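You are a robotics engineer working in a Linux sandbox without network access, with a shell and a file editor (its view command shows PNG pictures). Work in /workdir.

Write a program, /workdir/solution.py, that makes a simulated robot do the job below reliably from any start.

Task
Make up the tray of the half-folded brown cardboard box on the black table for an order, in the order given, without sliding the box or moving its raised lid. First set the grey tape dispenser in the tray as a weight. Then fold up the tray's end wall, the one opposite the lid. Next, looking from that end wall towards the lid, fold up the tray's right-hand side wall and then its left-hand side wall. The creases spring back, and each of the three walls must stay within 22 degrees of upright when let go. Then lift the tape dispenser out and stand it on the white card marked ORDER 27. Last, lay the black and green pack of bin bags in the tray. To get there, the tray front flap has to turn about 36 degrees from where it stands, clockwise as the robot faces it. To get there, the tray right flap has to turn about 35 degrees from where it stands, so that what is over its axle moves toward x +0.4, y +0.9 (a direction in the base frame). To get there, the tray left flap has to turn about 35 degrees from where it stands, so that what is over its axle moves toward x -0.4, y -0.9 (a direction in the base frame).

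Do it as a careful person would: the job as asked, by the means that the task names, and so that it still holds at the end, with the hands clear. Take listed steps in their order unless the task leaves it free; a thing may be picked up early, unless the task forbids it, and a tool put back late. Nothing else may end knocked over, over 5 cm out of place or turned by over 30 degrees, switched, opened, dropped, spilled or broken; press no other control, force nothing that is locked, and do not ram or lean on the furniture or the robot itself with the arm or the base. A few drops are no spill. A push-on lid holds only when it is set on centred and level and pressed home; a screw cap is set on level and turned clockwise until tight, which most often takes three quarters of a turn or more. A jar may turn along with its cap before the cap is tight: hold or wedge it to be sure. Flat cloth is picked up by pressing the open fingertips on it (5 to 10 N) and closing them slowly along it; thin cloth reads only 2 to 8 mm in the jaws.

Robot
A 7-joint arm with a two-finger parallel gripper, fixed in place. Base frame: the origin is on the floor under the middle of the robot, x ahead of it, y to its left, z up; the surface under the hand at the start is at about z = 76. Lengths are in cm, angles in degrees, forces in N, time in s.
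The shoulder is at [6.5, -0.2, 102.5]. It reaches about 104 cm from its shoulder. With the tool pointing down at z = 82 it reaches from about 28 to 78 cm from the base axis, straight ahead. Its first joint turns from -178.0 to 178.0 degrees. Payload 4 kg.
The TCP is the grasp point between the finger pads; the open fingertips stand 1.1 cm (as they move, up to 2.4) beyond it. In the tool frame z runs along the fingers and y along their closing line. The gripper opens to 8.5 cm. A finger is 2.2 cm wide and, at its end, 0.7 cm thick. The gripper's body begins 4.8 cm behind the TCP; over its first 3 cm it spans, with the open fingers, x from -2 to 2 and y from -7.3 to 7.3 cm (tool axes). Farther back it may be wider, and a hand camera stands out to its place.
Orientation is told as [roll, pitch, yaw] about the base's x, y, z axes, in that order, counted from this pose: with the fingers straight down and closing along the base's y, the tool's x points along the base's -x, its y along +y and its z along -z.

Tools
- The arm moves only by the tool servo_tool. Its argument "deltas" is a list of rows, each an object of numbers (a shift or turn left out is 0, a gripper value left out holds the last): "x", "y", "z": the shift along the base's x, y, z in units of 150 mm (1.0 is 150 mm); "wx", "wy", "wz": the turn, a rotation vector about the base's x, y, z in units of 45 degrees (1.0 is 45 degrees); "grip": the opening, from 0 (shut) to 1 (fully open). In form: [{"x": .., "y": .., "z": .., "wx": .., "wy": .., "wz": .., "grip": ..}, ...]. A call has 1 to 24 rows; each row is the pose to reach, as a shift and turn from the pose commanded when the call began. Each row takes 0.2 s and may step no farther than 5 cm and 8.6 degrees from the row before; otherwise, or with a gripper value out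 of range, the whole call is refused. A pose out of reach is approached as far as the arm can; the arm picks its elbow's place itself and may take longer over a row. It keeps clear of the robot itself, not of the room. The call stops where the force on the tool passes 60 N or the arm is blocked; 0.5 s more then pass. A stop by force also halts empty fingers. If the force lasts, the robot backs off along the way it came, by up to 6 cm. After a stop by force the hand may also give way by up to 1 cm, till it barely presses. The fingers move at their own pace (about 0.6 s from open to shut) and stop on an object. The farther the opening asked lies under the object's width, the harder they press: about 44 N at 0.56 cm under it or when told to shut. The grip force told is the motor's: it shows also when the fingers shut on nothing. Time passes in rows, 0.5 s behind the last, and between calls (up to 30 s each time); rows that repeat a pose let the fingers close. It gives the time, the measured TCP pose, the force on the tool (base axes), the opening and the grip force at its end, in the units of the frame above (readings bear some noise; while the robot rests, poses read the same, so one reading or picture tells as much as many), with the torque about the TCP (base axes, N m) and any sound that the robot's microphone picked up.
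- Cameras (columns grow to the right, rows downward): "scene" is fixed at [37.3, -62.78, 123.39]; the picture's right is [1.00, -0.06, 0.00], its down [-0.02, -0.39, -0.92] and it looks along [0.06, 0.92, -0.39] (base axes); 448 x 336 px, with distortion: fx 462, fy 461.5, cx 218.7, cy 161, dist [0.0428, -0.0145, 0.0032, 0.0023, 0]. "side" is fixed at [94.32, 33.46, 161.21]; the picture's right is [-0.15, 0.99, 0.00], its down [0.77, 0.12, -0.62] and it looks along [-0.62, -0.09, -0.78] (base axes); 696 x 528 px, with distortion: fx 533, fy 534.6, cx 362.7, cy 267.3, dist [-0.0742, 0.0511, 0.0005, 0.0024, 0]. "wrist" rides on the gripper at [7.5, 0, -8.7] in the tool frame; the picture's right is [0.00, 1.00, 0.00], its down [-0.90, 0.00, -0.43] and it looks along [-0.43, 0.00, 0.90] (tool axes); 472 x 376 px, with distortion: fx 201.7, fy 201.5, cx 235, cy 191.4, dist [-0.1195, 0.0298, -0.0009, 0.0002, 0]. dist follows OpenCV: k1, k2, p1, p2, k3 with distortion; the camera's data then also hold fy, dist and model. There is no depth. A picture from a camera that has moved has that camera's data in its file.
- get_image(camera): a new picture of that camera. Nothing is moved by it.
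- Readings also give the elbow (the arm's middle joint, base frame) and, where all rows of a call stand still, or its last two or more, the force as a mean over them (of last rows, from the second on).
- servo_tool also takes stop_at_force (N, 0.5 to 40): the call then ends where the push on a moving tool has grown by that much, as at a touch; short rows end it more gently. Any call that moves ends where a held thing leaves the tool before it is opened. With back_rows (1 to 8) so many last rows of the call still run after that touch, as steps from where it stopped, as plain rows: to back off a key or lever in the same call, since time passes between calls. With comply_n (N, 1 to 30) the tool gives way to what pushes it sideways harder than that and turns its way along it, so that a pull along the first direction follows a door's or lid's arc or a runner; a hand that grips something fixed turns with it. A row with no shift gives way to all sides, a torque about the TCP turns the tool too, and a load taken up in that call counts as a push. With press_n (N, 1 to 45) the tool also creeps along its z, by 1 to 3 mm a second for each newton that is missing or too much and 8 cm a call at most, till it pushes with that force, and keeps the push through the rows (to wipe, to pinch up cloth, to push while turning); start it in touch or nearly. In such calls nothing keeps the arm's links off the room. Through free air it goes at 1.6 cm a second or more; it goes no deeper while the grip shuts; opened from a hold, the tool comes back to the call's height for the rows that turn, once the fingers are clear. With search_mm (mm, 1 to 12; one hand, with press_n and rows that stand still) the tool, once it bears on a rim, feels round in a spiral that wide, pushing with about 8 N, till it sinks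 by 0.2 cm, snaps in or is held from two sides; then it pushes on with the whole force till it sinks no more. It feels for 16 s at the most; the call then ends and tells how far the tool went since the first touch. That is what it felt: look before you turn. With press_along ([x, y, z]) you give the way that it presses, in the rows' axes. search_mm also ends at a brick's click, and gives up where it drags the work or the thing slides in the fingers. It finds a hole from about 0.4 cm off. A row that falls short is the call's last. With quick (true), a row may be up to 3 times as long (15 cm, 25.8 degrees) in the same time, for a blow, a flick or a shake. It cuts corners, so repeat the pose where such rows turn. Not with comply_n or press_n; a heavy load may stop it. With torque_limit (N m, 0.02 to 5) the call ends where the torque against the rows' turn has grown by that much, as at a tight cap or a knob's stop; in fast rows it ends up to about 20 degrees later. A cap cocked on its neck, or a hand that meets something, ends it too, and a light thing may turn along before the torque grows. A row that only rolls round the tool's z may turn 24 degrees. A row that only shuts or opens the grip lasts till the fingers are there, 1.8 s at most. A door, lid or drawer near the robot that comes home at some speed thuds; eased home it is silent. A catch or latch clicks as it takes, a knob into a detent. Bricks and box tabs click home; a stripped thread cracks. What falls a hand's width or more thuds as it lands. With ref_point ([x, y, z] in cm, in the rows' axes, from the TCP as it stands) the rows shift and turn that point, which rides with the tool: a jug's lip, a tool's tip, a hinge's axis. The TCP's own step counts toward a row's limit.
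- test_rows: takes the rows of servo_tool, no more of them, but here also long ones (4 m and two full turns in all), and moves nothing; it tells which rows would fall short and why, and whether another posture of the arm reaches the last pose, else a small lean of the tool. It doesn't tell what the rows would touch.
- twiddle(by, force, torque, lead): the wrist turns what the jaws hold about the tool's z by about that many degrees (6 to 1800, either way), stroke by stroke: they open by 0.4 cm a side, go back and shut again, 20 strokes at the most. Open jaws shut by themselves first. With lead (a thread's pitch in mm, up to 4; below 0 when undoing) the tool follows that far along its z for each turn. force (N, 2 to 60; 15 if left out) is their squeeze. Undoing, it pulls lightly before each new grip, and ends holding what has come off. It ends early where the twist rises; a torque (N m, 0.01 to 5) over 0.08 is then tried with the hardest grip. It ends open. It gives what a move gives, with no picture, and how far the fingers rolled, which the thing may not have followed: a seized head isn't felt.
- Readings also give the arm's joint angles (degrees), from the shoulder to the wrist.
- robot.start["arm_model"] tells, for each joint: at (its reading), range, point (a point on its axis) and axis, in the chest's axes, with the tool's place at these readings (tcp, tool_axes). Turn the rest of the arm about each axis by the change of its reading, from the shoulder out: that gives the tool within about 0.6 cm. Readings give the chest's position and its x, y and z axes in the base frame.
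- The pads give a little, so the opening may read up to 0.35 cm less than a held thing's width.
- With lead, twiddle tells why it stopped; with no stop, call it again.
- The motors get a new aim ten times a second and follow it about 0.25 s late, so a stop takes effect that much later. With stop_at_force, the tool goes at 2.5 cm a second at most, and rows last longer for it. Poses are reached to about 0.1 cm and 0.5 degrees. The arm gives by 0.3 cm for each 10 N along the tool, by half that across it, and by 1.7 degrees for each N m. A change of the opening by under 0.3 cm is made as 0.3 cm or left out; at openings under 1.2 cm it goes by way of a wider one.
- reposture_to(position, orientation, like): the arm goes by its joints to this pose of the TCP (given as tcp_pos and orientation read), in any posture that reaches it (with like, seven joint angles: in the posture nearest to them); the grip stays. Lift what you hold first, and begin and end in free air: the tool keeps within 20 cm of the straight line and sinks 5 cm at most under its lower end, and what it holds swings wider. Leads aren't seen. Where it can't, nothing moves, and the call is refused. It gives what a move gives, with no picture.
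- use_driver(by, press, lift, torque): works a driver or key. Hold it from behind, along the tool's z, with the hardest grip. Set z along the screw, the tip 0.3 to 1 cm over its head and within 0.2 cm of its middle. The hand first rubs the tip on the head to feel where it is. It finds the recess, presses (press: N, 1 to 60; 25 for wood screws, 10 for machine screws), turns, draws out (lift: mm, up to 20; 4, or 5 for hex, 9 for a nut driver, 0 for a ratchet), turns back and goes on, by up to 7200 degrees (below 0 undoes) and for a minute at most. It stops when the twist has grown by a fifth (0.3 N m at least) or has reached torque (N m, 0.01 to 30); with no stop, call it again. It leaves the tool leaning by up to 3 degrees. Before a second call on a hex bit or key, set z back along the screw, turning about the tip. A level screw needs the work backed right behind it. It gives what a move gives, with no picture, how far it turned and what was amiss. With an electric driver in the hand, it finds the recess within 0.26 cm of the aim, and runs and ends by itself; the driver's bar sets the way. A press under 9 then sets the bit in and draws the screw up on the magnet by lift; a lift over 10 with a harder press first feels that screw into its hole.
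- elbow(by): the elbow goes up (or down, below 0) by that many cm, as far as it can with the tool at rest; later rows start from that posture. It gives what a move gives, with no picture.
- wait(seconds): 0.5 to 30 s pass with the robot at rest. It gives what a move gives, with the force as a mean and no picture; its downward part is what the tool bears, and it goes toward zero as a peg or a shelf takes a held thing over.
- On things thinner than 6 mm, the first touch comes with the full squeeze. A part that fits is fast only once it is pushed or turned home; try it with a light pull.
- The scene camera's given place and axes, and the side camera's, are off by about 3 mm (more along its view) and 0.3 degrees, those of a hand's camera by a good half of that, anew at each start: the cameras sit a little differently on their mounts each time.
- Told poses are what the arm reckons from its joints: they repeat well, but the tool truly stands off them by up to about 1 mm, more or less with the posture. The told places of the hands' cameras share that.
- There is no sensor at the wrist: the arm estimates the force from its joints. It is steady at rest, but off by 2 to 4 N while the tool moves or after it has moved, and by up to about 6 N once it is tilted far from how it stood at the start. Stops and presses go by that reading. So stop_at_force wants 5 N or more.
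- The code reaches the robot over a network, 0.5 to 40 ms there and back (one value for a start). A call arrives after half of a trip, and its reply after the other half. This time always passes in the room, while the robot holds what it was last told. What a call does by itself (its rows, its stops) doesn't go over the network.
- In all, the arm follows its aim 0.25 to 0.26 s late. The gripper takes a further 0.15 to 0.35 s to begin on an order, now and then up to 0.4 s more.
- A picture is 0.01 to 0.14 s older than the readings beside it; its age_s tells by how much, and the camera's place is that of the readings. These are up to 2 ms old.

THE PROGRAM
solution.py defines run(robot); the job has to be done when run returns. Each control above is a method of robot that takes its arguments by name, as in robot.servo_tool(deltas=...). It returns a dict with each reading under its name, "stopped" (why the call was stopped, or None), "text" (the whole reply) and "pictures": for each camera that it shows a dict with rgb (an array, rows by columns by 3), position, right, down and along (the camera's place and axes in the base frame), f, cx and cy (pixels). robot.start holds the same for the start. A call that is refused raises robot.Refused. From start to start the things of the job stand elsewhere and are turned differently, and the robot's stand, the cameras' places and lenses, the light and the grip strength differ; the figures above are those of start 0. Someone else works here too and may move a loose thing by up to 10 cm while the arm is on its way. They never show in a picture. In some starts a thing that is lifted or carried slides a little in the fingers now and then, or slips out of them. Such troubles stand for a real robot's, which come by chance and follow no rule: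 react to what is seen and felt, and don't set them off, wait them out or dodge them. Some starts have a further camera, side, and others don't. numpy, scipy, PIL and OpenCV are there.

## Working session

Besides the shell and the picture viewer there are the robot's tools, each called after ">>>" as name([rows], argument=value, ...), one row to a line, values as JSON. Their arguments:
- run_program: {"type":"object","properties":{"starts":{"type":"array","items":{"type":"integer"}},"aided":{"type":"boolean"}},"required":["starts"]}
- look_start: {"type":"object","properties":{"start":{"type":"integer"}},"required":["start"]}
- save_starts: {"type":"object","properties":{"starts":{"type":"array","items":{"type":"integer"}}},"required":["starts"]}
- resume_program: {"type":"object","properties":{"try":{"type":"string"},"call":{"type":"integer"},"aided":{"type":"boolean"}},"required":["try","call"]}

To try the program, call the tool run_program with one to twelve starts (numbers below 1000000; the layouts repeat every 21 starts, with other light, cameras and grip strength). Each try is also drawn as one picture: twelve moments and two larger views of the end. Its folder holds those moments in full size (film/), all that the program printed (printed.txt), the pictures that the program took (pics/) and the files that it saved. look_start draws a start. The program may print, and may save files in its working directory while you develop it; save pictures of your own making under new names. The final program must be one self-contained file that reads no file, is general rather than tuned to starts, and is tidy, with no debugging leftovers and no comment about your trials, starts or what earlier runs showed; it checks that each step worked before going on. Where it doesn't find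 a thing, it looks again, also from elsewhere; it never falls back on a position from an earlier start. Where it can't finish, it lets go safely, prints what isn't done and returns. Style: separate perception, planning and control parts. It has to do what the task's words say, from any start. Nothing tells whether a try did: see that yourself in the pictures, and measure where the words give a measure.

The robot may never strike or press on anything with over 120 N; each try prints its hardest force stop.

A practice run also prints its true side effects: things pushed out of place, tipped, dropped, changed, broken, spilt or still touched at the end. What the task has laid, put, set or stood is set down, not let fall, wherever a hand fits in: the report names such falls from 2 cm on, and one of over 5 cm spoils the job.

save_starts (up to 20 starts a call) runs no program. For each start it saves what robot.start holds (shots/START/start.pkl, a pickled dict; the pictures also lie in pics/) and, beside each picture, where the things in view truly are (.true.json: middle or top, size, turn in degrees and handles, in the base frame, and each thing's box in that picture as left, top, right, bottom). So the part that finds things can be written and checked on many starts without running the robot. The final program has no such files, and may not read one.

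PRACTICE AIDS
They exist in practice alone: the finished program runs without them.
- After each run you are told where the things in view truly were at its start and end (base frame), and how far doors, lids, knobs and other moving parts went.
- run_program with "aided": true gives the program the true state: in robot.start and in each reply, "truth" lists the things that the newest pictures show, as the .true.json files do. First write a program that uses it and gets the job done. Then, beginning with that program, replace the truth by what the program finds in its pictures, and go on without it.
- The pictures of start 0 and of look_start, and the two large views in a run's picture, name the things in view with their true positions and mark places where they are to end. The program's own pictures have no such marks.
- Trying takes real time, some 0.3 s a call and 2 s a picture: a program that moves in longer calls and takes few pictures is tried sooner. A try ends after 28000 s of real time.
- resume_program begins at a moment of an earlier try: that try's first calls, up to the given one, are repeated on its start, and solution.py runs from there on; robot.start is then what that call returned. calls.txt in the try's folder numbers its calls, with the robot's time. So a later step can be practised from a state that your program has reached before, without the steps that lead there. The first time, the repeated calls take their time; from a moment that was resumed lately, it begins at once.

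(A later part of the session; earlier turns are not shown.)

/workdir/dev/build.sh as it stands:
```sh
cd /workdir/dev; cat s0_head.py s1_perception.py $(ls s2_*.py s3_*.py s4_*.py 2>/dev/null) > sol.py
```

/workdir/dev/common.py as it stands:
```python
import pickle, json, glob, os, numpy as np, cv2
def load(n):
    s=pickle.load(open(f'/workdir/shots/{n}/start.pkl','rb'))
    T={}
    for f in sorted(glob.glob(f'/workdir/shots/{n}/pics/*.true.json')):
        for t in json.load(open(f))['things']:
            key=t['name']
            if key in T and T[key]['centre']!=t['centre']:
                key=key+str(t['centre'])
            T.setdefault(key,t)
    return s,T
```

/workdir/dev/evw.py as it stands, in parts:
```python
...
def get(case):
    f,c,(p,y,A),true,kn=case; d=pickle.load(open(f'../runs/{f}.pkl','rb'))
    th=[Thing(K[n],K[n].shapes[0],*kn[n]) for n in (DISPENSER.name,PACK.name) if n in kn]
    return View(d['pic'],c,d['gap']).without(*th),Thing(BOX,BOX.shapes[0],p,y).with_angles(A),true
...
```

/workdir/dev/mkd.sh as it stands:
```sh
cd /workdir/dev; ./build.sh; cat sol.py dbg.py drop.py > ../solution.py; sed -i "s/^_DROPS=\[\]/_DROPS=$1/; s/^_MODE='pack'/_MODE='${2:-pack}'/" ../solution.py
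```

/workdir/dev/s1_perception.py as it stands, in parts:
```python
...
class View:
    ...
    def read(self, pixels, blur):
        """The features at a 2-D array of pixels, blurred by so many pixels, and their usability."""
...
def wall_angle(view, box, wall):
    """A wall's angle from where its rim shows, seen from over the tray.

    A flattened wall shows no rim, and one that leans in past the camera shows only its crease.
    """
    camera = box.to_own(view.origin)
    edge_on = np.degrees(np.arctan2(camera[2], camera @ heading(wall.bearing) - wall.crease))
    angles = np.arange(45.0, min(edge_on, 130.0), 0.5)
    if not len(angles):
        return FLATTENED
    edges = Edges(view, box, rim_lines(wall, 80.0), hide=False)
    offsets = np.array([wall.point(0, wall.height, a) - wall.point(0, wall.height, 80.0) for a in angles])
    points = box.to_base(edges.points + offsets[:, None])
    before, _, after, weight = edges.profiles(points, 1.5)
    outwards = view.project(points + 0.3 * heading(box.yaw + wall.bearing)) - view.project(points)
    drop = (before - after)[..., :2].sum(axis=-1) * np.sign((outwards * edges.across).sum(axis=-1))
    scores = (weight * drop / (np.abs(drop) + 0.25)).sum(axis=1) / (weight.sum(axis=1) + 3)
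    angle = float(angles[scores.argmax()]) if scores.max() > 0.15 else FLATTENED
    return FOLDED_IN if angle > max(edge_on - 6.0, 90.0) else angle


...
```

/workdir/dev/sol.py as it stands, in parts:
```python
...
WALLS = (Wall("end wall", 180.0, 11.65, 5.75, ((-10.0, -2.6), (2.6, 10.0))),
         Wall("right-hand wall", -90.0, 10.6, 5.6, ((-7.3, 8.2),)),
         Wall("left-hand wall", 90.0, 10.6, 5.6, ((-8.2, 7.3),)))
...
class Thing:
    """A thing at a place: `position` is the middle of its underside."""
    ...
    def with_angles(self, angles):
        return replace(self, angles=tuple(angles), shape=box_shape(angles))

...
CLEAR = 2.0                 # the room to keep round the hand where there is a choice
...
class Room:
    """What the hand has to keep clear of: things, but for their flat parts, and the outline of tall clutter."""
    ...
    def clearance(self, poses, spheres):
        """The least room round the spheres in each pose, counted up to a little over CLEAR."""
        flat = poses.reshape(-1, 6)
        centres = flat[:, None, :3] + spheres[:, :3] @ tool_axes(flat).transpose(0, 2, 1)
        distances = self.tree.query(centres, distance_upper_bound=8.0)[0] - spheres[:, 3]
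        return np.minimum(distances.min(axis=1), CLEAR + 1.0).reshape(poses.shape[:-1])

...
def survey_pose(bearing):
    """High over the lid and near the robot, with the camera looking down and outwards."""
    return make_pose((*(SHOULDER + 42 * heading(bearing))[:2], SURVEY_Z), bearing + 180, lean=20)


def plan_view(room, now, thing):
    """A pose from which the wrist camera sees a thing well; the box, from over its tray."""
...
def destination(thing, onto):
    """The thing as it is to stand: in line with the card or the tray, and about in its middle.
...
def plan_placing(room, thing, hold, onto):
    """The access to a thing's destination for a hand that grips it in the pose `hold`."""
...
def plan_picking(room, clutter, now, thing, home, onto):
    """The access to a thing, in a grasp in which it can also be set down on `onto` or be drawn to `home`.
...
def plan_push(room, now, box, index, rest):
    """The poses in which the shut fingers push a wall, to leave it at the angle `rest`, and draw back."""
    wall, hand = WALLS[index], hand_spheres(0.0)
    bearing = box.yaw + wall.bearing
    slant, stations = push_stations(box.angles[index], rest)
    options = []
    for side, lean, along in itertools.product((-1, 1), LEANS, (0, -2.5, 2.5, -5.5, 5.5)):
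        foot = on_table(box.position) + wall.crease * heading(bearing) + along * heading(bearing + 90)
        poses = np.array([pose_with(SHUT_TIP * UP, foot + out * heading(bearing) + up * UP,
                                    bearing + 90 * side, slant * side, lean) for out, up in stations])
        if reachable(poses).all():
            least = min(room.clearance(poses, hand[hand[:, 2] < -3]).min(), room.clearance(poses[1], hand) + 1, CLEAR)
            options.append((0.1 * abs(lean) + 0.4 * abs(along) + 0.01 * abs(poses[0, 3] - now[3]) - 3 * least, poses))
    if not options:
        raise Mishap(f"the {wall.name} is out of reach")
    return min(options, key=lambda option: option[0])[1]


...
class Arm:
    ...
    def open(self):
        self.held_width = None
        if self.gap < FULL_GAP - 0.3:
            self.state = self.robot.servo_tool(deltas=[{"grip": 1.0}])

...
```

```bash
cd /workdir; grep -E 'STATE|WALL|MOVED|INHAND|flaps' runs/048_start168/log.txt | cut -c1-220 | sed 's/pack .* walls/walls/' | head -70
```

```text
[209.2 #19] INHAND tape d [0.6 0.1 0.6] tilt 0 gap 5.8 at [44.1 23.5 88.7]
[211.9 #21] INHAND tape d [ 0.4 -0.7 -6.3] tilt 19 gap 8.53 at [32.8 32.2 81.9]
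[213.5 #23] STATE DROPPED (-14, 3, 33) walls [132.8, 87.7, 88.1] disp [-14.5   3.1   5.8] 37 19 box [44.6, 23.3, 76.1] -25.0
[239.2 #38] INHAND tape d [-3.2 -0.   2.5] tilt 13 gap 5.8 at [32.7 32.8 90.4]
[246.9 #41] INHAND tape d [-3.9 -0.1  1.9] tilt 3 gap 5.8 at [21.2 42.3 80.3]
[249.8 #43] MOVED tape d [21.2 42.3 80.3] -> [21.4 42.4 79.8] 45.0 0 tcp [18.48, 39.5, 78.39]
[259.4 #49] WALL (0,) [120.0, 87.5, 86.5] [116.6, 87.5, 85.0]
[279.0 #60] INHAND tape d [ 0.  -0.   0.8] tilt 0 gap 5.8 at [21.4 42.3 88.8]
[298.0 #71] WALL (0,) [120.0, 87.5, 86.0] [116.5, 87.4, 85.1]
[307.1 #74]   mv [39.2, 26.0, 80.2, -115.3, 0.0, 0.0] 0.5 8.0 flaps [116.4, 87.4, 85.1, 119.1, 119.4] at [-6.1  0.1  8.4] [-0.8, -0.8, 2.6]
[308.2 #75]   mv [39.2, 26.0, 80.2, -115.3, 0.0, 0.0] 0.5 8.0 flaps [116.4, 87.3, 85.1, 119.0, 119.3] at [-6.1  0.1  8.4] [0.3, -0.6, 3.1]
[315.4 #79] WALL (0, 0) [120.0, 87.0, 86.0] [116.3, 87.3, 85.1]
[325.0 #82]   mv [39.2, 26.0, 80.2, -115.0, 0.0, 0.0] 0.5 8.0 flaps [116.3, 87.3, 85.1, 118.9, 119.3] at [-6.   0.3  8.4] [-0.6, -0.8, 1.1]
[326.0 #83]   mv [39.2, 26.0, 80.2, -115.0, 0.0, 0.0] 0.5 8.0 flaps [116.3, 87.2, 85.2, 118.9, 119.2] at [-6.   0.3  8.4] [-0.4, -1.8, 3.1]
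[333.1 #87] WALL (0, 0) [120.0, 87.0, 86.0] [116.2, 87.2, 85.2]
[342.5 #90]   mv [39.2, 26.0, 80.2, -115.0, 0.0, 0.0] 0.5 8.0 flaps [116.2, 87.2, 85.2, 118.8, 119.1] at [-6.1  0.2  8.3] [-0.4, -1.8, 2.2]
[343.5 #91]   mv [39.2, 26.0, 80.2, -115.0, 0.0, 0.0] 0.5 8.0 flaps [116.1, 87.1, 85.2, 118.8, 119.1] at [-6.1  0.2  8.3] [-1.3, 0.7, 3.2]
[350.6 #95] WALL (0, 0) [120.0, 86.5, 85.0] [116.1, 87.1, 85.2]
[360.5 #98]   mv [41.5, 31.0, 80.2, -114.9, 0.0, 0.0] 0.5 8.0 flaps [116.1, 87.1, 85.2, 118.7, 119.1] at [-6.1  5.7  4.1] [-0.4, -0.3, 1.3]
[362.1 #99]   mv [37.9, 32.6, 82.6, -114.9, 0.0, 0.0] 1.0  flaps [93.9, 87.1, 85.2, 118.7, 119.0] at [-9.9  5.7  6.5] [1.5, 0.0, 0.3]
[363.2 #100]   mv [35.5, 33.8, 82.6, -114.9, 0.0, 0.0] 1.0  flaps [65.0, 87.0, 85.2, 118.7, 119.0] at [-12.7   5.6   6.5] [0.4, -0.8, 2.8]
[365.1 #101]   mv [41.5, 31.0, 82.6, -114.9, 0.0, 0.0] 1.0  flaps [82.1, 87.0, 85.3, 118.6, 118.9] at [-5.9  5.6  6.5] [-1.0, 0.5, 2.5]
[367.3 #102]   mv [41.5, 31.0, 90.4, -114.9, 0.0, 0.0] 1.0  flaps [82.1, 87.0, 85.3, 118.6, 118.9] at [-6.1  5.6 14.4] [0.2, -0.3, 0.6]
[371.8 #105] WALL (0, 0) [85.0, 87.0, 85.5] [82.1, 87.0, 85.3]
[391.4 #116] INHAND tape d [ 0.2 -0.   0.6] tilt 0 gap 5.8 at [44.8 23.4 88.8]
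[408.5 #127] WALL (0,) [85.0, 87.5, 85.5] [82.2, 87.0, 85.3]
[408.5 #127] STATE END walls [82.2, 87.0, 85.3] disp [-29.8   6.5   3.7] 70 0 box [44.6, 23.4, 76.1] -25.0
[427.3 #138] INHAND tape d [ 0.2  0.1 -6.6] tilt 0 gap 0.52 at [20.4 42.  79.8]
[427.3 #138]   mv [20.3, 41.8, 88.0, 45.0, 0.0, 0.0] 1.5  flaps [82.2, 87.0, 85.3, 118.6, 118.9] at [-29.8   6.4  10.3] [0.5, 0.9, 0.4]
[453.5 #153] INHAND tape d [-0.  -0.   0.8] tilt 1 gap 5.8 at [20.4 41.9 88.9]
[489.9 #173] INHAND tape d [ 0.2 -0.   0.8] tilt 0 gap 5.8 at [44.3 23.8 88.8]
[492.9 #175] INHAND tape d [ 0.5  0.1 -6.4] tilt 18 gap 8.53 at [32.6 32.9 81.8]
[494.4 #177] STATE DROPPED (-15, 3, 35) walls [132.7, 86.8, 85.3] disp [-14.9   3.5   5.7] 37 18 box [44.6, 23.4, 76.1] -25.0
[520.4 #192] INHAND tape d [3.1 0.2 2.7] tilt 15 gap 5.89 at [32.7 33.5 90.7]
[527.1 #195] MOVED order  [20.5 41.7 76.1] -> [20.5 41.6 76.6] 45.0 5 tcp [18.13, 39.42, 78.65]
[529.2 #197] MOVED tape d [20.4 41.7 81.3] -> [21.1 42.2 79.8] 45.0 0 tcp [18.16, 39.46, 78.61]
[536.9 #203] WALL (0,) [120.0, 87.5, 85.5] [116.4, 86.7, 85.4]
[554.1 #213] MOVED order  [20.5 41.6 76.6] -> [20.5 41.5 76.1] 44.0 0 tcp [21.06, 42.19, 79.06]
[555.8 #214] INHAND tape d [-0.   0.   0.7] tilt 1 gap 5.8 at [21.  42.3 88.7]
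[558.5 #215] INHAND tape d [-0.  -0.   0.4] tilt 1 gap 5.8 at [47.4 20.5 88.6]
[573.1 #225] WALL (0,) [120.0, 88.0, 85.0] [116.3, 86.7, 85.4]
[582.6 #228]   mv [39.2, 26.0, 80.2, -115.1, 0.0, 0.0] 0.5 8.0 flaps [116.3, 86.6, 85.4, 119.1, 119.4] at [-6.   0.1  8.3] [-0.5, 1.2, 3.5]
[583.7 #229]   mv [39.2, 26.0, 80.2, -115.1, 0.0, 0.0] 0.5 8.0 flaps [116.3, 86.6, 85.4, 119.0, 119.3] at [-6.1  0.1  8.3] [0.8, -0.6, 2.9]
[591.3 #233] WALL (0, 0) [120.0, 87.5, 85.0] [116.2, 86.6, 85.4]
[600.9 #236]   mv [39.2, 26.0, 80.2, -114.8, 0.0, 0.0] 0.5 8.0 flaps [116.2, 86.6, 85.4, 118.9, 119.2] at [-6.1  0.1  8.3] [-2.2, -0.9, 3.1]
[602.0 #237]   mv [39.2, 26.0, 80.2, -114.8, 0.0, 0.0] 0.5 8.0 flaps [116.1, 86.6, 85.5, 118.9, 119.2] at [-6.1  0.   8.3] [-1.3, -1.3, 1.4]
[608.8 #241] WALL (0, 0) [120.0, 87.0, 85.5] [116.1, 86.5, 85.5]
[618.0 #244]   mv [39.2, 26.1, 80.2, -115.0, 0.0, 0.0] 0.5 8.0 flaps [116.0, 86.5, 85.5, 118.8, 119.1] at [-6.2  0.1  8.3] [-1.2, 0.4, 2.8]
[619.0 #245]   mv [39.2, 26.1, 80.2, -115.0, 0.0, 0.0] 0.5 8.0 flaps [116.0, 86.5, 85.5, 118.8, 119.1] at [-6.2  0.   8.3] [-0.6, -0.5, 3.2]
[626.1 #249] WALL (0, 0) [120.0, 87.0, 85.5] [116.0, 86.5, 85.5]
[635.4 #252]   mv [39.3, 26.1, 80.2, -115.5, 0.0, 0.0] 0.5 8.0 flaps [115.9, 86.5, 85.5, 118.7, 119.0] at [-6.1  0.1  8.3] [-1.0, -1.7, 1.1]
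[636.4 #253]   mv [39.3, 26.1, 80.2, -115.5, 0.0, 0.0] 0.5 8.0 flaps [115.9, 86.5, 85.5, 118.6, 119.0] at [-6.1  0.1  8.3] [-1.4, -0.6, 2.5]
[643.6 #257] WALL (0, 0) [20.0, 87.0, 85.5] [115.9, 86.4, 85.5]
[655.1 #260]   mv [25.2, 32.8, 78.7, -115.5, 40.0, 0.0] 0.5 8.0 flaps [115.9, 86.4, 85.5, 118.6, 118.9] at [-21.7   0.3   2.6] [-0.8, -1.5, 1.8]
[656.5 #261]   mv [28.2, 31.4, 78.6, -115.5, 40.0, 0.0] 1.0  flaps [115.9, 86.4, 85.5, 118.6, 118.9] at [-18.3   0.3   2.6] [-0.8, -1.9, 0.9]
[657.4 #262]   mv [29.0, 31.0, 80.0, -115.5, 40.0, 0.0] 1.0  flaps [115.9, 86.4, 85.5, 118.6, 118.9] at [-17.5   0.2   3.9] [-1.7, -0.7, 0.4]
[658.5 #263]   mv [30.5, 30.3, 81.5, -115.5, 40.0, 0.0] 1.0  flaps [115.9, 86.4, 85.5, 118.6, 118.9] at [-15.8   0.3   5.5] [0.0, -1.4, -1.1]
[660.3 #264]   mv [25.2, 32.8, 82.0, -115.5, 40.0, 0.0] 1.0  flaps [115.9, 86.4, 85.5, 118.6, 118.9] at [-21.7   0.2   5.9] [-0.5, -1.4, -0.8]
[662.4 #265]   mv [25.2, 32.8, 89.8, -115.5, 40.0, 0.0] 1.0  flaps [115.9, 86.4, 85.5, 118.6, 118.9] at [-21.7   0.4  13.8] [-1.4, -1.1, -1.5]
[672.2 #269]   mv [28.3, 31.3, 80.2, -115.5, 0.0, 0.0] 0.5 8.0 flaps [115.9, 86.4, 85.5, 118.6, 118.9] at [-18.2   0.3   4. ] [0.2, -0.3, 0.7]
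[673.9 #270]   mv [31.9, 29.6, 82.6, -115.5, 0.0, 0.0] 1.0  flaps [115.9, 86.4, 85.5, 118.6, 118.9] at [-14.1   0.3   6.5] [-1.5, 0.5, -1.0]
[674.9 #271]   mv [33.7, 28.8, 82.6, -115.5, 0.0, 0.0] 1.0  flaps [115.9, 86.4, 85.5, 118.6, 118.9] at [-12.2   0.2   6.5] [-1.3, -0.2, 0.5]
[676.6 #272]   mv [28.3, 31.3, 82.6, -115.5, 0.0, 0.0] 1.0  flaps [115.9, 86.4, 85.5, 118.6, 118.9] at [-18.3   0.3   6.5] [-0.2, -1.6, 0.3]
[678.9 #273]   mv [28.3, 31.3, 90.4, -115.5, 0.0, 0.0] 1.0  flaps [115.9, 86.4, 85.5, 118.6, 118.9] at [-18.2   0.2  14.3] [-0.5, -1.1, 0.0]
[683.4 #276] WALL (0, 0) [120.0, 87.0, 85.5] [115.9, 86.4, 85.5]
[693.2 #279]   mv [39.3, 26.1, 80.2, -115.3, 0.0, 0.0] 0.5 8.0 flaps [115.8, 86.4, 85.5, 118.6, 118.9] at [-6.2  0.2  8.3] [-1.2, -0.6, 2.9]
[694.2 #280]   mv [39.3, 26.1, 80.2, -115.3, 0.0, 0.0] 0.5 8.0 flaps [115.8, 86.4, 85.5, 118.5, 118.8] at [-6.2  0.1  8.3] [-1.1, 0.1, 3.7]
[701.5 #284] WALL (0, 0) [20.0, 87.0, 85.5] [115.7, 86.4, 85.5]
[713.1 #287]   mv [25.2, 32.8, 78.7, -115.3, 40.0, 0.0] 0.5 8.0 flaps [115.7, 86.4, 85.5, 118.5, 118.8] at [-21.7   0.3   2.7] [0.7, -1.3, 0.3]
[714.5 #288]   mv [28.2, 31.3, 78.6, -115.3, 40.0, 0.0] 1.0  flaps [115.7, 86.4, 85.5, 118.5, 118.8] at [-18.2   0.2   2.6] [-1.2, -1.7, 0.1]
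```

```bash
cd /workdir; python3 - <<'E'
p='dev/s1_perception.py'; s=open(p).read()
s=s.replace("angles = np.arange(45.0, min(edge_on, 130.0), 0.5)","angles = np.arange(45.0, min(edge_on + 6.0, 130.0), 0.5)")
open(p,'w').write(s)
p='dev/s2_planning.py'; s=open(p).read()
s=s.replace('''            least = min(room.clearance(poses, hand[hand[:, 2] < -3]).min(), room.clearance(poses[1], hand) + 1, CLEAR)
''','''            descent = room.clearance(np.linspace(poses[0], poses[1], 10), hand).min()
            least = min(room.clearance(poses, hand[hand[:, 2] < -3]).min(), descent + 1, CLEAR)
''')
open(p,'w').write(s)
E
cd dev; ./build.sh; rm -f evw.pkl.bak; cat > evw3.py <<'E'
from evw import *
import final_v5 as O
R=[]; rng=np.random.default_rng(0)
for case in C:
    v,b,true=get(case)
    for i,w in enumerate(WALLS):
        if true[i] is not None:
            b2=replace(b,position=b.position+[*rng.uniform(-.35,.35,2),0])
            R.append((case[0],i,true[i],O.wall_angle(v,b,O.WALLS[i]) or 20,wall_angle(v,b,w),O.wall_angle(v,b2,O.WALLS[i]) or 20,wall_angle(v,b2,w)))
for r in R:
    if r[3]!=r[4] or r[5]!=r[6]: print(r)
E
OMP_NUM_THREADS=1 python3 evw3.py; cat > evp2.py <<'E'
# pushes and picks: new planner against v5 on all layouts
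import sol as N, final_v5 as O, numpy as np
from common import load
NM={'BOX':'half-folded box','CARD':'order card','DISPENSER':'tape dispenser','PACK':'roll of bin bags'}
def plans(M,T):
    W={getattr(M,k):M.Thing(getattr(M,k),getattr(M,k).shapes[0],np.array([*T[n]['centre'][:2],76.]),T[n]['yaw']) for k,n in NM.items()}
    room=lambda but=None:M.Room([t for k,t in W.items() if k is not but]); out=[]; now=M.survey_pose(-10)
    def tr(k,o):
        nonlocal now
        now=M.plan_view(room(),now,W[o]); out.append(now); a=M.plan_picking(room(k),M.Room(),now,W[k],W[k].position,W[o]); b=M.plan_placing(room(k),W[k],a.hold,W[o])
        out.extend([a.hover,a.near,a.hold,a.lifted,b.lifted,b.hold,b.near,b.hover]); W[k]=M.destination(W[k],W[o]); now=b.hover
    tr(M.DISPENSER,M.BOX)
    for i in range(3):
        now=M.plan_view(room(),now,W[M.BOX]); p=M.plan_push(room(),now,W[M.BOX],i,88); out.extend(p); A=list(W[M.BOX].angles); A[i]=86; W[M.BOX]=W[M.BOX].with_angles(A)
    tr(M.DISPENSER,M.CARD); tr(M.PACK,M.BOX)
    return np.array(out)
for n in range(21):
    s,T=load(n); a,b=plans(O,T),plans(N,T); d=np.abs(a-b).max(axis=1)
    print(n,[(i,(b[i]-a[i]).round(1).tolist()) for i in np.nonzero(d>0.01)[0]][:3])
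E
OMP_NUM_THREADS=1 python3 evp2.py
```

```text
('021_start28/p38', 0, 88.3, 88.0, 88.0, 91.0, 120.0)
('044_start168/p57', 0, 102.6, 93.5, 120.0, 96.5, 120.0)
('044_start168/p58', 0, 102.6, 90.5, 120.0, 89.5, 89.5)
('044_start168/p59', 0, 102.6, 95.0, 120.0, 96.5, 120.0)
('044_start168/p60', 0, 102.6, 95.0, 120.0, 95.0, 120.0)
('044_start168/p61', 0, 102.6, 95.0, 120.0, 94.0, 120.0)
('044_start168/p62', 0, 102.6, 95.0, 120.0, 95.5, 120.0)
('044_start168/p63', 0, 102.6, 95.5, 120.0, 96.0, 120.0)
('044_start168/p64', 0, 102.6, 95.5, 120.0, 94.5, 120.0)
('046_start168/p65', 0, 116.1, 96.0, 120.0, 95.0, 120.0)
0 []
1 []
2 []
3 []
4 []
5 []
6 []
7 []
8 []
9 []
10 []
11 []
12 []
13 []
14 []
15 []
16 []
17 []
18 []
19 []
20 []
```

```bash
cd /workdir; bash dev/mkd.sh "[(-14,3,33),(-15,3,35)]" out
```

```text
(no output)
```

>>> resume_program(try="040_start168", call=64, aided=true)

```text
start 168: the program ran to its end; ended at 598 s after 236 calls; force stops 0; side effects: none; picture: runs/049_start168/film.png
truly, at the start (base frame, cm): tape dispenser middle [64.3, -0.7, 79.6], turned 45.0 degrees; half-folded box middle [44.5, 23.3, 76.1], turned -25.0 degrees; tray front flap middle [32.5, 29.0, 78.4], turned to 54.0 degrees (shut 90.0, open 0.0); tray right flap middle [38.9, 12.5, 78.4], turned to 55.0 degrees (shut 90.0, open 0.0); tray left flap middle [49.3, 34.6, 78.4], turned to 55.0 degrees (shut 90.0, open 0.0); order card middle [20.5, 41.7, 76.1], turned 45.0 degrees; roll of bin bags middle [22.7, 62.2, 78.6], turned 45.0 degrees; lid right corner tab middle [55.9, 6.0, 100.7], turned to 85.4 degrees (shut 85.0, open 0.0); lid right flap middle [54.6, 5.1, 88.5], turned to 73.0 degrees (shut 73.0, open 0.0); lid front flap middle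 [61.2, 15.6, 100.0], turned to 74.0 degrees (shut 74.0, open 0.0); lid right back tab middle [52.6, 5.5, 77.6], turned to 87.7 degrees (shut 88.0, open 0.0); lid top flap middle [62.3, 15.1, 87.4], turned to 82.0 degrees (shut 82.0, open 0.0); cardboard scrap middle [77.1, -16.1, 76.1], turned -45.0 degrees; cardboard disc middle [80.3, -11.1, 76.1], turned -45.0 degrees; lid back flap middle [57.9, 17.1, 76.1], turned to -0.0 degrees (shut 98.0, open 0.0); cardboard disc middle [80.8, -9.2, 76.1], turned -45.0 degrees
truly, at the end (base frame, cm): tape dispenser middle [20.5, 41.9, 79.8], turned 43.0 degrees; half-folded box middle [45.5, 23.5, 76.1], turned -27.0 degrees; tray front flap middle [34.7, 28.9, 78.9], turned to 82.0 degrees (shut 90.0, open 0.0); tray right flap middle [40.2, 14.1, 78.9], turned to 86.4 degrees (shut 90.0, open 0.0); tray left flap middle [49.9, 33.4, 78.9], turned to 84.8 degrees (shut 90.0, open 0.0); order card middle [20.3, 41.6, 76.1], turned 43.0 degrees; roll of bin bags middle [22.7, 62.2, 78.6], turned 45.0 degrees; lid front flap middle [61.8, 15.2, 100.0], turned to 74.0 degrees (shut 74.0, open 0.0); lid right corner tab middle [56.2, 5.8, 100.7], turned to 85.4 degrees (shut 85.0, open 0.0); lid left corner tab middle [66.1, 25.3, 100.7], turned to 85.4 degrees (shut 85.0, open 0.0); lid right flap middle [54.9, 5.0, 88.5], turned to 73.0 degrees (shut 73.0, open 0.0); lid top flap middle [62.9, 14.7, 87.4], turned to 82.0 degrees (shut 82.0, open 0.0); lid left flap middle [66.0, 26.8, 88.5], turned to 73.0 degrees (shut 73.0, open 0.0); tray right corner tab middle [31.6, 19.9, 79.7], turned to 118.9 degrees (shut 90.0, open 0.0); tray left corner tab middle [40.2, 36.9, 79.7], turned to 119.2 degrees (shut 90.0, open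 0.0); lid right back tab middle [53.0, 5.5, 77.6], turned to 87.7 degrees (shut 88.0, open 0.0)
truly, parts that move: tray front flap turns from 90 (shut) to 0 (open) degrees: 54 at the start, 54 to 133.8 on the way, 82 at the end; tray right flap turns from 90 (shut) to 0 (open) degrees: 55 at the start, 55 to 87.9 on the way, 86.4 at the end; tray left flap turns from 90 (shut) to 0 (open) degrees: 55 at the start, 55 to 88.3 on the way, 84.8 at the end; lid right corner tab turns from 85 (shut) to 0 (open) degrees: 85.4 at the start, 85.4 to 85.4 on the way, 85.4 at the end; lid right flap turns from 73 (shut) to 0 (open) degrees: 73 at the start, 73 to 73 on the way, 73 at the end; lid front flap turns from 74 (shut) to 0 (open) degrees: 74 at the start, 74 to 74 on the way, 74 at the end; lid right back tab turns from 88 (shut) to 0 (open) degrees: 87.7 at the start, 87.7 to 87.7 on the way, 87.7 at the end; lid top flap turns from 82 (shut) to 0 (open) degrees: 82 at the start, 82 to 82 on the way, 82 at the end
Trying again: test drop.
Trying again: a wall has been knocked down.
Trying again: the thing slipped out of the fingers.
Trying again: test drop.
Trying again: a wall has been knocked down.
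Done.
```

```bash
cd /workdir; grep -E 'STATE|WALL|MOVED' runs/049_start168/log.txt | cut -c1-220 | sed 's/pack .* walls/walls/' | head -40; grep '  mv' runs/022_start40/log.txt | sed -n 8,16p | cut -c1-80;  bash dev/mkd.sh "[(2,-7,15),(4,-12,25),(6,-17,35)]" in
```

```text
[214.9 #23] STATE DROPPED (-14, 3, 33) walls [132.8, 87.7, 88.1] disp [-14.6   3.2   5.8] 39 19 box [44.6, 23.4, 76.1] -25.0
[254.6 #45] MOVED tape d [21.2 42.2 80.5] -> [21.4 42.4 79.8] 45.0 0 tcp [18.48, 39.51, 78.41]
[263.5 #51] WALL (0,) [120.0, 89.0, 74.5] [116.6, 87.5, 83.4]
[300.7 #73] WALL (0,) [120.0, 89.5, 76.5] [116.5, 87.4, 83.5]
[322.9 #83] WALL (0, 0) [84.0, 90.0, 76.5] [84.4, 87.3, 83.6]
[362.7 #105] WALL (0,) [84.0, 90.0, 77.0] [84.5, 87.2, 83.7]
[362.7 #105] STATE END walls [84.5, 87.2, 83.7] disp [-29.6   6.3   3.7] 69 0 box [44.6, 23.4, 76.1] -25.0
[420.6 #136] MOVED half-f [44.6 23.3 76.1] -> [45.4 23.4 76.1] -27.0 0 tcp [44.42, 23.37, 88.18]
[450.9 #155] STATE DROPPED (-15, 3, 35) walls [132.7, 86.6, 84.5] disp [-15.2   1.9   5.7] 38 18 box [45.4, 23.4, 76.1] -27.0
[481.0 #172] MOVED order  [20.5 41.7 76.1] -> [20.3 41.5 76.6] 44.0 6 tcp [18.04, 39.35, 78.57]
[483.1 #174] MOVED tape d [20.5 41.8 81.2] -> [21.7 42.6 79.8] 44.0 0 tcp [17.99, 39.41, 78.53]
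[491.7 #180] WALL (0,) [120.0, 92.0, 79.0] [116.0, 86.5, 84.7]
[530.3 #202] WALL (0,) [120.0, 91.5, 78.0] [115.9, 86.4, 84.7]
[552.1 #212] WALL (0, 0) [83.5, 91.5, 77.5] [81.9, 86.4, 84.8]
[582.6 #227] MOVED order  [20.3 41.5 76.6] -> [20.3 41.6 76.1] 43.0 0 tcp [20.42, 41.76, 78.99]
[591.7 #234] WALL (0,) [84.0, 92.0, 77.5] [82.0, 86.4, 84.8]
[591.7 #234] STATE END walls [82.0, 86.4, 84.8] disp [-30.6   5.    3.7] 70 0 box [45.5, 23.5, 76.1] -27.0
[ 52.5 #13]   mv [74.2, -1.6, 93.2, -135.0, 0.0, 0.0] 4.0  j [-1, 61, 0, 25, 0, 
[ 57.8 #15]   mv [73.8, 2.1, 85.2, -135.0, 0.0, 0.0] 0.5 8.0 j [2, 62, 0, 40, 0,
[ 59.6 #17]   mv [73.8, 2.1, 85.2, -134.4, 0.0, 0.0] 0.5 8.0 j [2, 62, 0, 40, 0,
[ 63.1 #18]   mv [71.0, -0.8, 79.0, -134.4, 0.0, 0.0] 0.5 8.0 j [-1, 60, 0, 55, 
[ 68.4 #21]   mv [74.0, -2.3, 88.0, -134.4, 0.0, 0.0] 1.5  j [-2, 62, -1, 35, 0,
[ 73.0 #22]   mv [56.5, -7.8, 88.2, -151.9, -0.1, 0.1] 4.0  j [-7, 36, 4, 88, -2
[ 74.5 #23]   mv [45.2, 4.9, 88.2, -187.4, -0.0, 0.0] 4.0  j [16, 23, 12, 111, -
[ 76.9 #24]   mv [51.5, 23.2, 88.2, -205.1, 0.0, 0.0] 4.0  j [36, 36, 14, 88, -1
[ 83.9 #26]   mv [51.5, 23.2, 78.2, -205.1, 0.0, 0.0] 0.5 6.0 j [34, 44, 12, 92,
```

>>> resume_program(try="040_start168", call=2, aided=true)

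```text
start 168: the program ran to its end; ended at 480 s after 233 calls; force stops 0; side effects: none; picture: runs/050_start168/film.png
truly, at the start (base frame, cm): tape dispenser middle [64.3, -0.7, 79.6], turned 45.0 degrees; half-folded box middle [44.5, 23.3, 76.1], turned -25.0 degrees; tray front flap middle [32.5, 29.0, 78.4], turned to 54.0 degrees (shut 90.0, open 0.0); tray right flap middle [38.9, 12.5, 78.4], turned to 55.0 degrees (shut 90.0, open 0.0); tray left flap middle [49.3, 34.6, 78.4], turned to 55.0 degrees (shut 90.0, open 0.0); order card middle [20.5, 41.7, 76.1], turned 45.0 degrees; roll of bin bags middle [22.7, 62.2, 78.6], turned 45.0 degrees; lid right corner tab middle [55.9, 6.0, 100.7], turned to 85.4 degrees (shut 85.0, open 0.0); lid right flap middle [54.6, 5.1, 88.5], turned to 73.0 degrees (shut 73.0, open 0.0); lid front flap middle [61.2, 15.6, 100.0], turned to 74.0 degrees (shut 74.0, open 0.0); lid right back tab middle [52.6, 5.5, 77.6], turned to 87.7 degrees (shut 88.0, open 0.0); lid top flap middle [62.3, 15.1, 87.4], turned to 82.0 degrees (shut 82.0, open 0.0); cardboard scrap middle [77.1, -16.1, 76.1], turned -45.0 degrees; cardboard disc middle [80.3, -11.1, 76.1], turned -45.0 degrees; lid back flap middle [57.9, 17.1, 76.1], turned to -0.0 degrees (shut 98.0, open 0.0); cardboard disc middle [80.8, -9.2, 76.1], turned -45.0 degrees
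truly, at the end (base frame, cm): tape dispenser middle [44.2, 23.8, 79.8], turned -25.0 degrees; half-folded box middle [45.0, 23.3, 76.1], turned -25.0 degrees; tray front flap middle [34.3, 28.4, 78.9], turned to 84.9 degrees (shut 90.0, open 0.0); tray right flap middle [38.9, 11.5, 76.8], turned to 15.4 degrees (shut 90.0, open 0.0); tray left flap middle [49.8, 34.6, 78.4], turned to 54.8 degrees (shut 90.0, open 0.0); order card middle [20.5, 41.7, 76.1], turned 45.0 degrees; roll of bin bags middle [22.7, 62.2, 78.6], turned 45.0 degrees; lid front flap middle [61.6, 15.5, 100.0], turned to 74.0 degrees (shut 74.0, open 0.0); lid right corner tab middle [56.3, 6.0, 100.7], turned to 85.4 degrees (shut 85.0, open 0.0); lid left corner tab middle [65.6, 25.7, 100.7], turned to 85.4 degrees (shut 85.0, open 0.0); lid right flap middle [55.0, 5.1, 88.5], turned to 73.0 degrees (shut 73.0, open 0.0); lid top flap middle [62.7, 15.0, 87.4], turned to 82.0 degrees (shut 82.0, open 0.0); lid left flap middle [65.5, 27.3, 88.5], turned to 73.0 degrees (shut 73.0, open 0.0); tray right corner tab middle [31.1, 18.2, 79.7], turned to 81.0 degrees (shut 90.0, open 0.0); tray left corner tab middle [40.2, 37.8, 79.7], turned to 64.0 degrees (shut 90.0, open 0.0); lid right back tab middle [53.0, 5.5, 77.6], turned to 87.7 degrees (shut 88.0, open 0.0)
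truly, parts that move: tray front flap turns from 90 (shut) to 0 (open) degrees: 54 at the start, 53.6 to 102.6 on the way, 84.9 at the end; tray right flap turns from 90 (shut) to 0 (open) degrees: 55 at the start, -0.1 to 55 on the way, 15.4 at the end; tray left flap turns from 90 (shut) to 0 (open) degrees: 55 at the start, 54.8 to 55 on the way, 54.8 at the end; lid right corner tab turns from 85 (shut) to 0 (open) degrees: 85.4 at the start, 85.4 to 85.4 on the way, 85.4 at the end; lid right flap turns from 73 (shut) to 0 (open) degrees: 73 at the start, 73 to 73 on the way, 73 at the end; lid front flap turns from 74 (shut) to 0 (open) degrees: 74 at the start, 74 to 74 on the way, 74 at the end; lid right back tab turns from 88 (shut) to 0 (open) degrees: 87.7 at the start, 87.7 to 87.7 on the way, 87.7 at the end; lid top flap turns from 82 (shut) to 0 (open) degrees: 82 at the start, 82 to 82 on the way, 82 at the end
Trying again: test drop.
Trying again: the thing slipped out of the fingers.
Trying again: the tape dispenser is not where it was.
Trying again: test drop.
Stopped, because the right-hand wall does not stay upright.
Not done: fold up the right-hand wall; fold up the left-hand wall; see that all three walls stay up.
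```

```bash
cd /workdir; grep -E 'STATE|WALL|MOVED' runs/050_start168/log.txt | cut -c1-220 | sed 's/pack .* walls/walls/' | head -40
```

```text
[ 71.3 #27] STATE DROPPED (2, -7, 15) walls [53.7, 1.5, 55.0] disp [ 1.7 -6.9  3.7] 13 0 box [44.6, 23.4, 76.1] -25.0
[ 97.2 #41] MOVED half-f [44.5 23.3 76.1] -> [44.6 23.5 76.1] -25.0 0 tcp [44.7, 19.55, 88.22]
[110.3 #50] STATE END walls [53.7, 17.3, 54.9] disp [ 0.  -0.1  3.7] 0 0 box [44.6, 23.5, 76.1] -25.0
[133.7 #62] MOVED half-f [44.6 23.5 76.1] -> [44.9 23.3 76.1] -25.0 0 tcp [43.08, 12.07, 88.18]
[209.7 #99] STATE END walls [53.6, 16.1, 54.9] disp [-0.4  0.3  3.7] -180 0 box [44.9, 23.2, 76.1] -25.0
[235.6 #114] STATE DROPPED (6, -17, 35) walls [53.6, -0.1, 54.8] disp [  5.6 -17.4   3.6] 36 4 box [45.0, 23.4, 76.1] -25.0
[277.2 #135] MOVED tape d [44.9 23.4 81.2] -> [44.2 23.8 79.8] -25.0 0 tcp [42.04, 24.73, 81.33]
[296.7 #141] STATE END walls [53.6, 15.3, 54.8] disp [-0.9  0.1  3.7] 0 0 box [45.0, 23.3, 76.1] -25.0
[319.5 #151] WALL (0, 0) [86.5, 55.0, 55.0] [84.9, 15.4, 54.8]
[338.8 #161] WALL (0, 1) [86.0, 50.0, 55.0] [84.9, 15.4, 54.8]
[357.6 #171] WALL (0, 1) [87.0, 52.5, 55.0] [84.9, 15.4, 54.8]
[376.4 #181] WALL (0, 1) [87.0, 53.5, 55.0] [84.9, 15.4, 54.8]
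[395.4 #191] WALL (0, 1) [88.0, 55.5, 55.0] [84.9, 15.4, 54.8]
[414.1 #201] WALL (0, 1) [88.0, 55.0, 55.0] [84.9, 15.4, 54.8]
[432.9 #211] WALL (0, 1) [87.5, 55.0, 55.0] [84.9, 15.4, 54.8]
[453.1 #221] WALL (0, 1) [87.0, 53.0, 55.0] [84.9, 15.4, 54.8]
[473.5 #231] WALL (0, 1) [86.5, 53.0, 55.0] [84.9, 15.4, 54.8]
```

```bash
cd /workdir && ls dev && wc -l dev/s*.py && cat dev/mk.sh && cat dev/mkd.sh
```

```text
build.sh
common.py
dbg.py
drop.py
e1.py
e2.py
e3.py
e4.py
e5.py
e6.py
ev1.py
ev2.py
ev3.py
ev4.py
ev5.py
ev6.py
ev7.py
evc.py
evk.py
evp.py
evp2.py
evq.pkl
evq.py
evr.py
evr2.py
evr3.py
evs.py
evu.py
evu2.py
evv.py
evw.pkl
evw.py
evw2.pkl
evw2.py
evw3.py
final_v2.py
final_v3.py
final_v4.py
final_v5.py
g.py
g2.py
geo.py
jj.py
learn.py
lg.sh
lib.py
mk.sh
mkd.sh
ov.py
pk.py
rp.py
s0_head.py
s1_perception.py
s2_planning.py
s3_control.py
s4_job.py
sheet.py
sm.sh
sol.py
sol_old.py
tex.py
tex2.py
ws.py
x.sh
   257 dev/s0_head.py
   401 dev/s1_perception.py
   335 dev/s2_planning.py
    90 dev/s3_control.py
   372 dev/s4_job.py
    12 dev/sheet.py
  1455 dev/sol.py
  1405 dev/sol_old.py
  4327 total
# mk.sh dbg|final
cd /workdir/dev; ./build.sh
if [ "$1" = dbg ]; then cat sol.py dbg.py > ../solution.py; else cp sol.py ../solution.py; fi
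if [ -n "$2" ]; then sed -i "s/^_ONLY=None/_ONLY=$2/" ../solution.py; fi
cd /workdir/dev; ./build.sh; cat sol.py dbg.py drop.py > ../solution.py; sed -i "s/^_DROPS=\[\]/_DROPS=$1/; s/^_MODE='pack'/_MODE='${2:-pack}'/" ../solution.py
```

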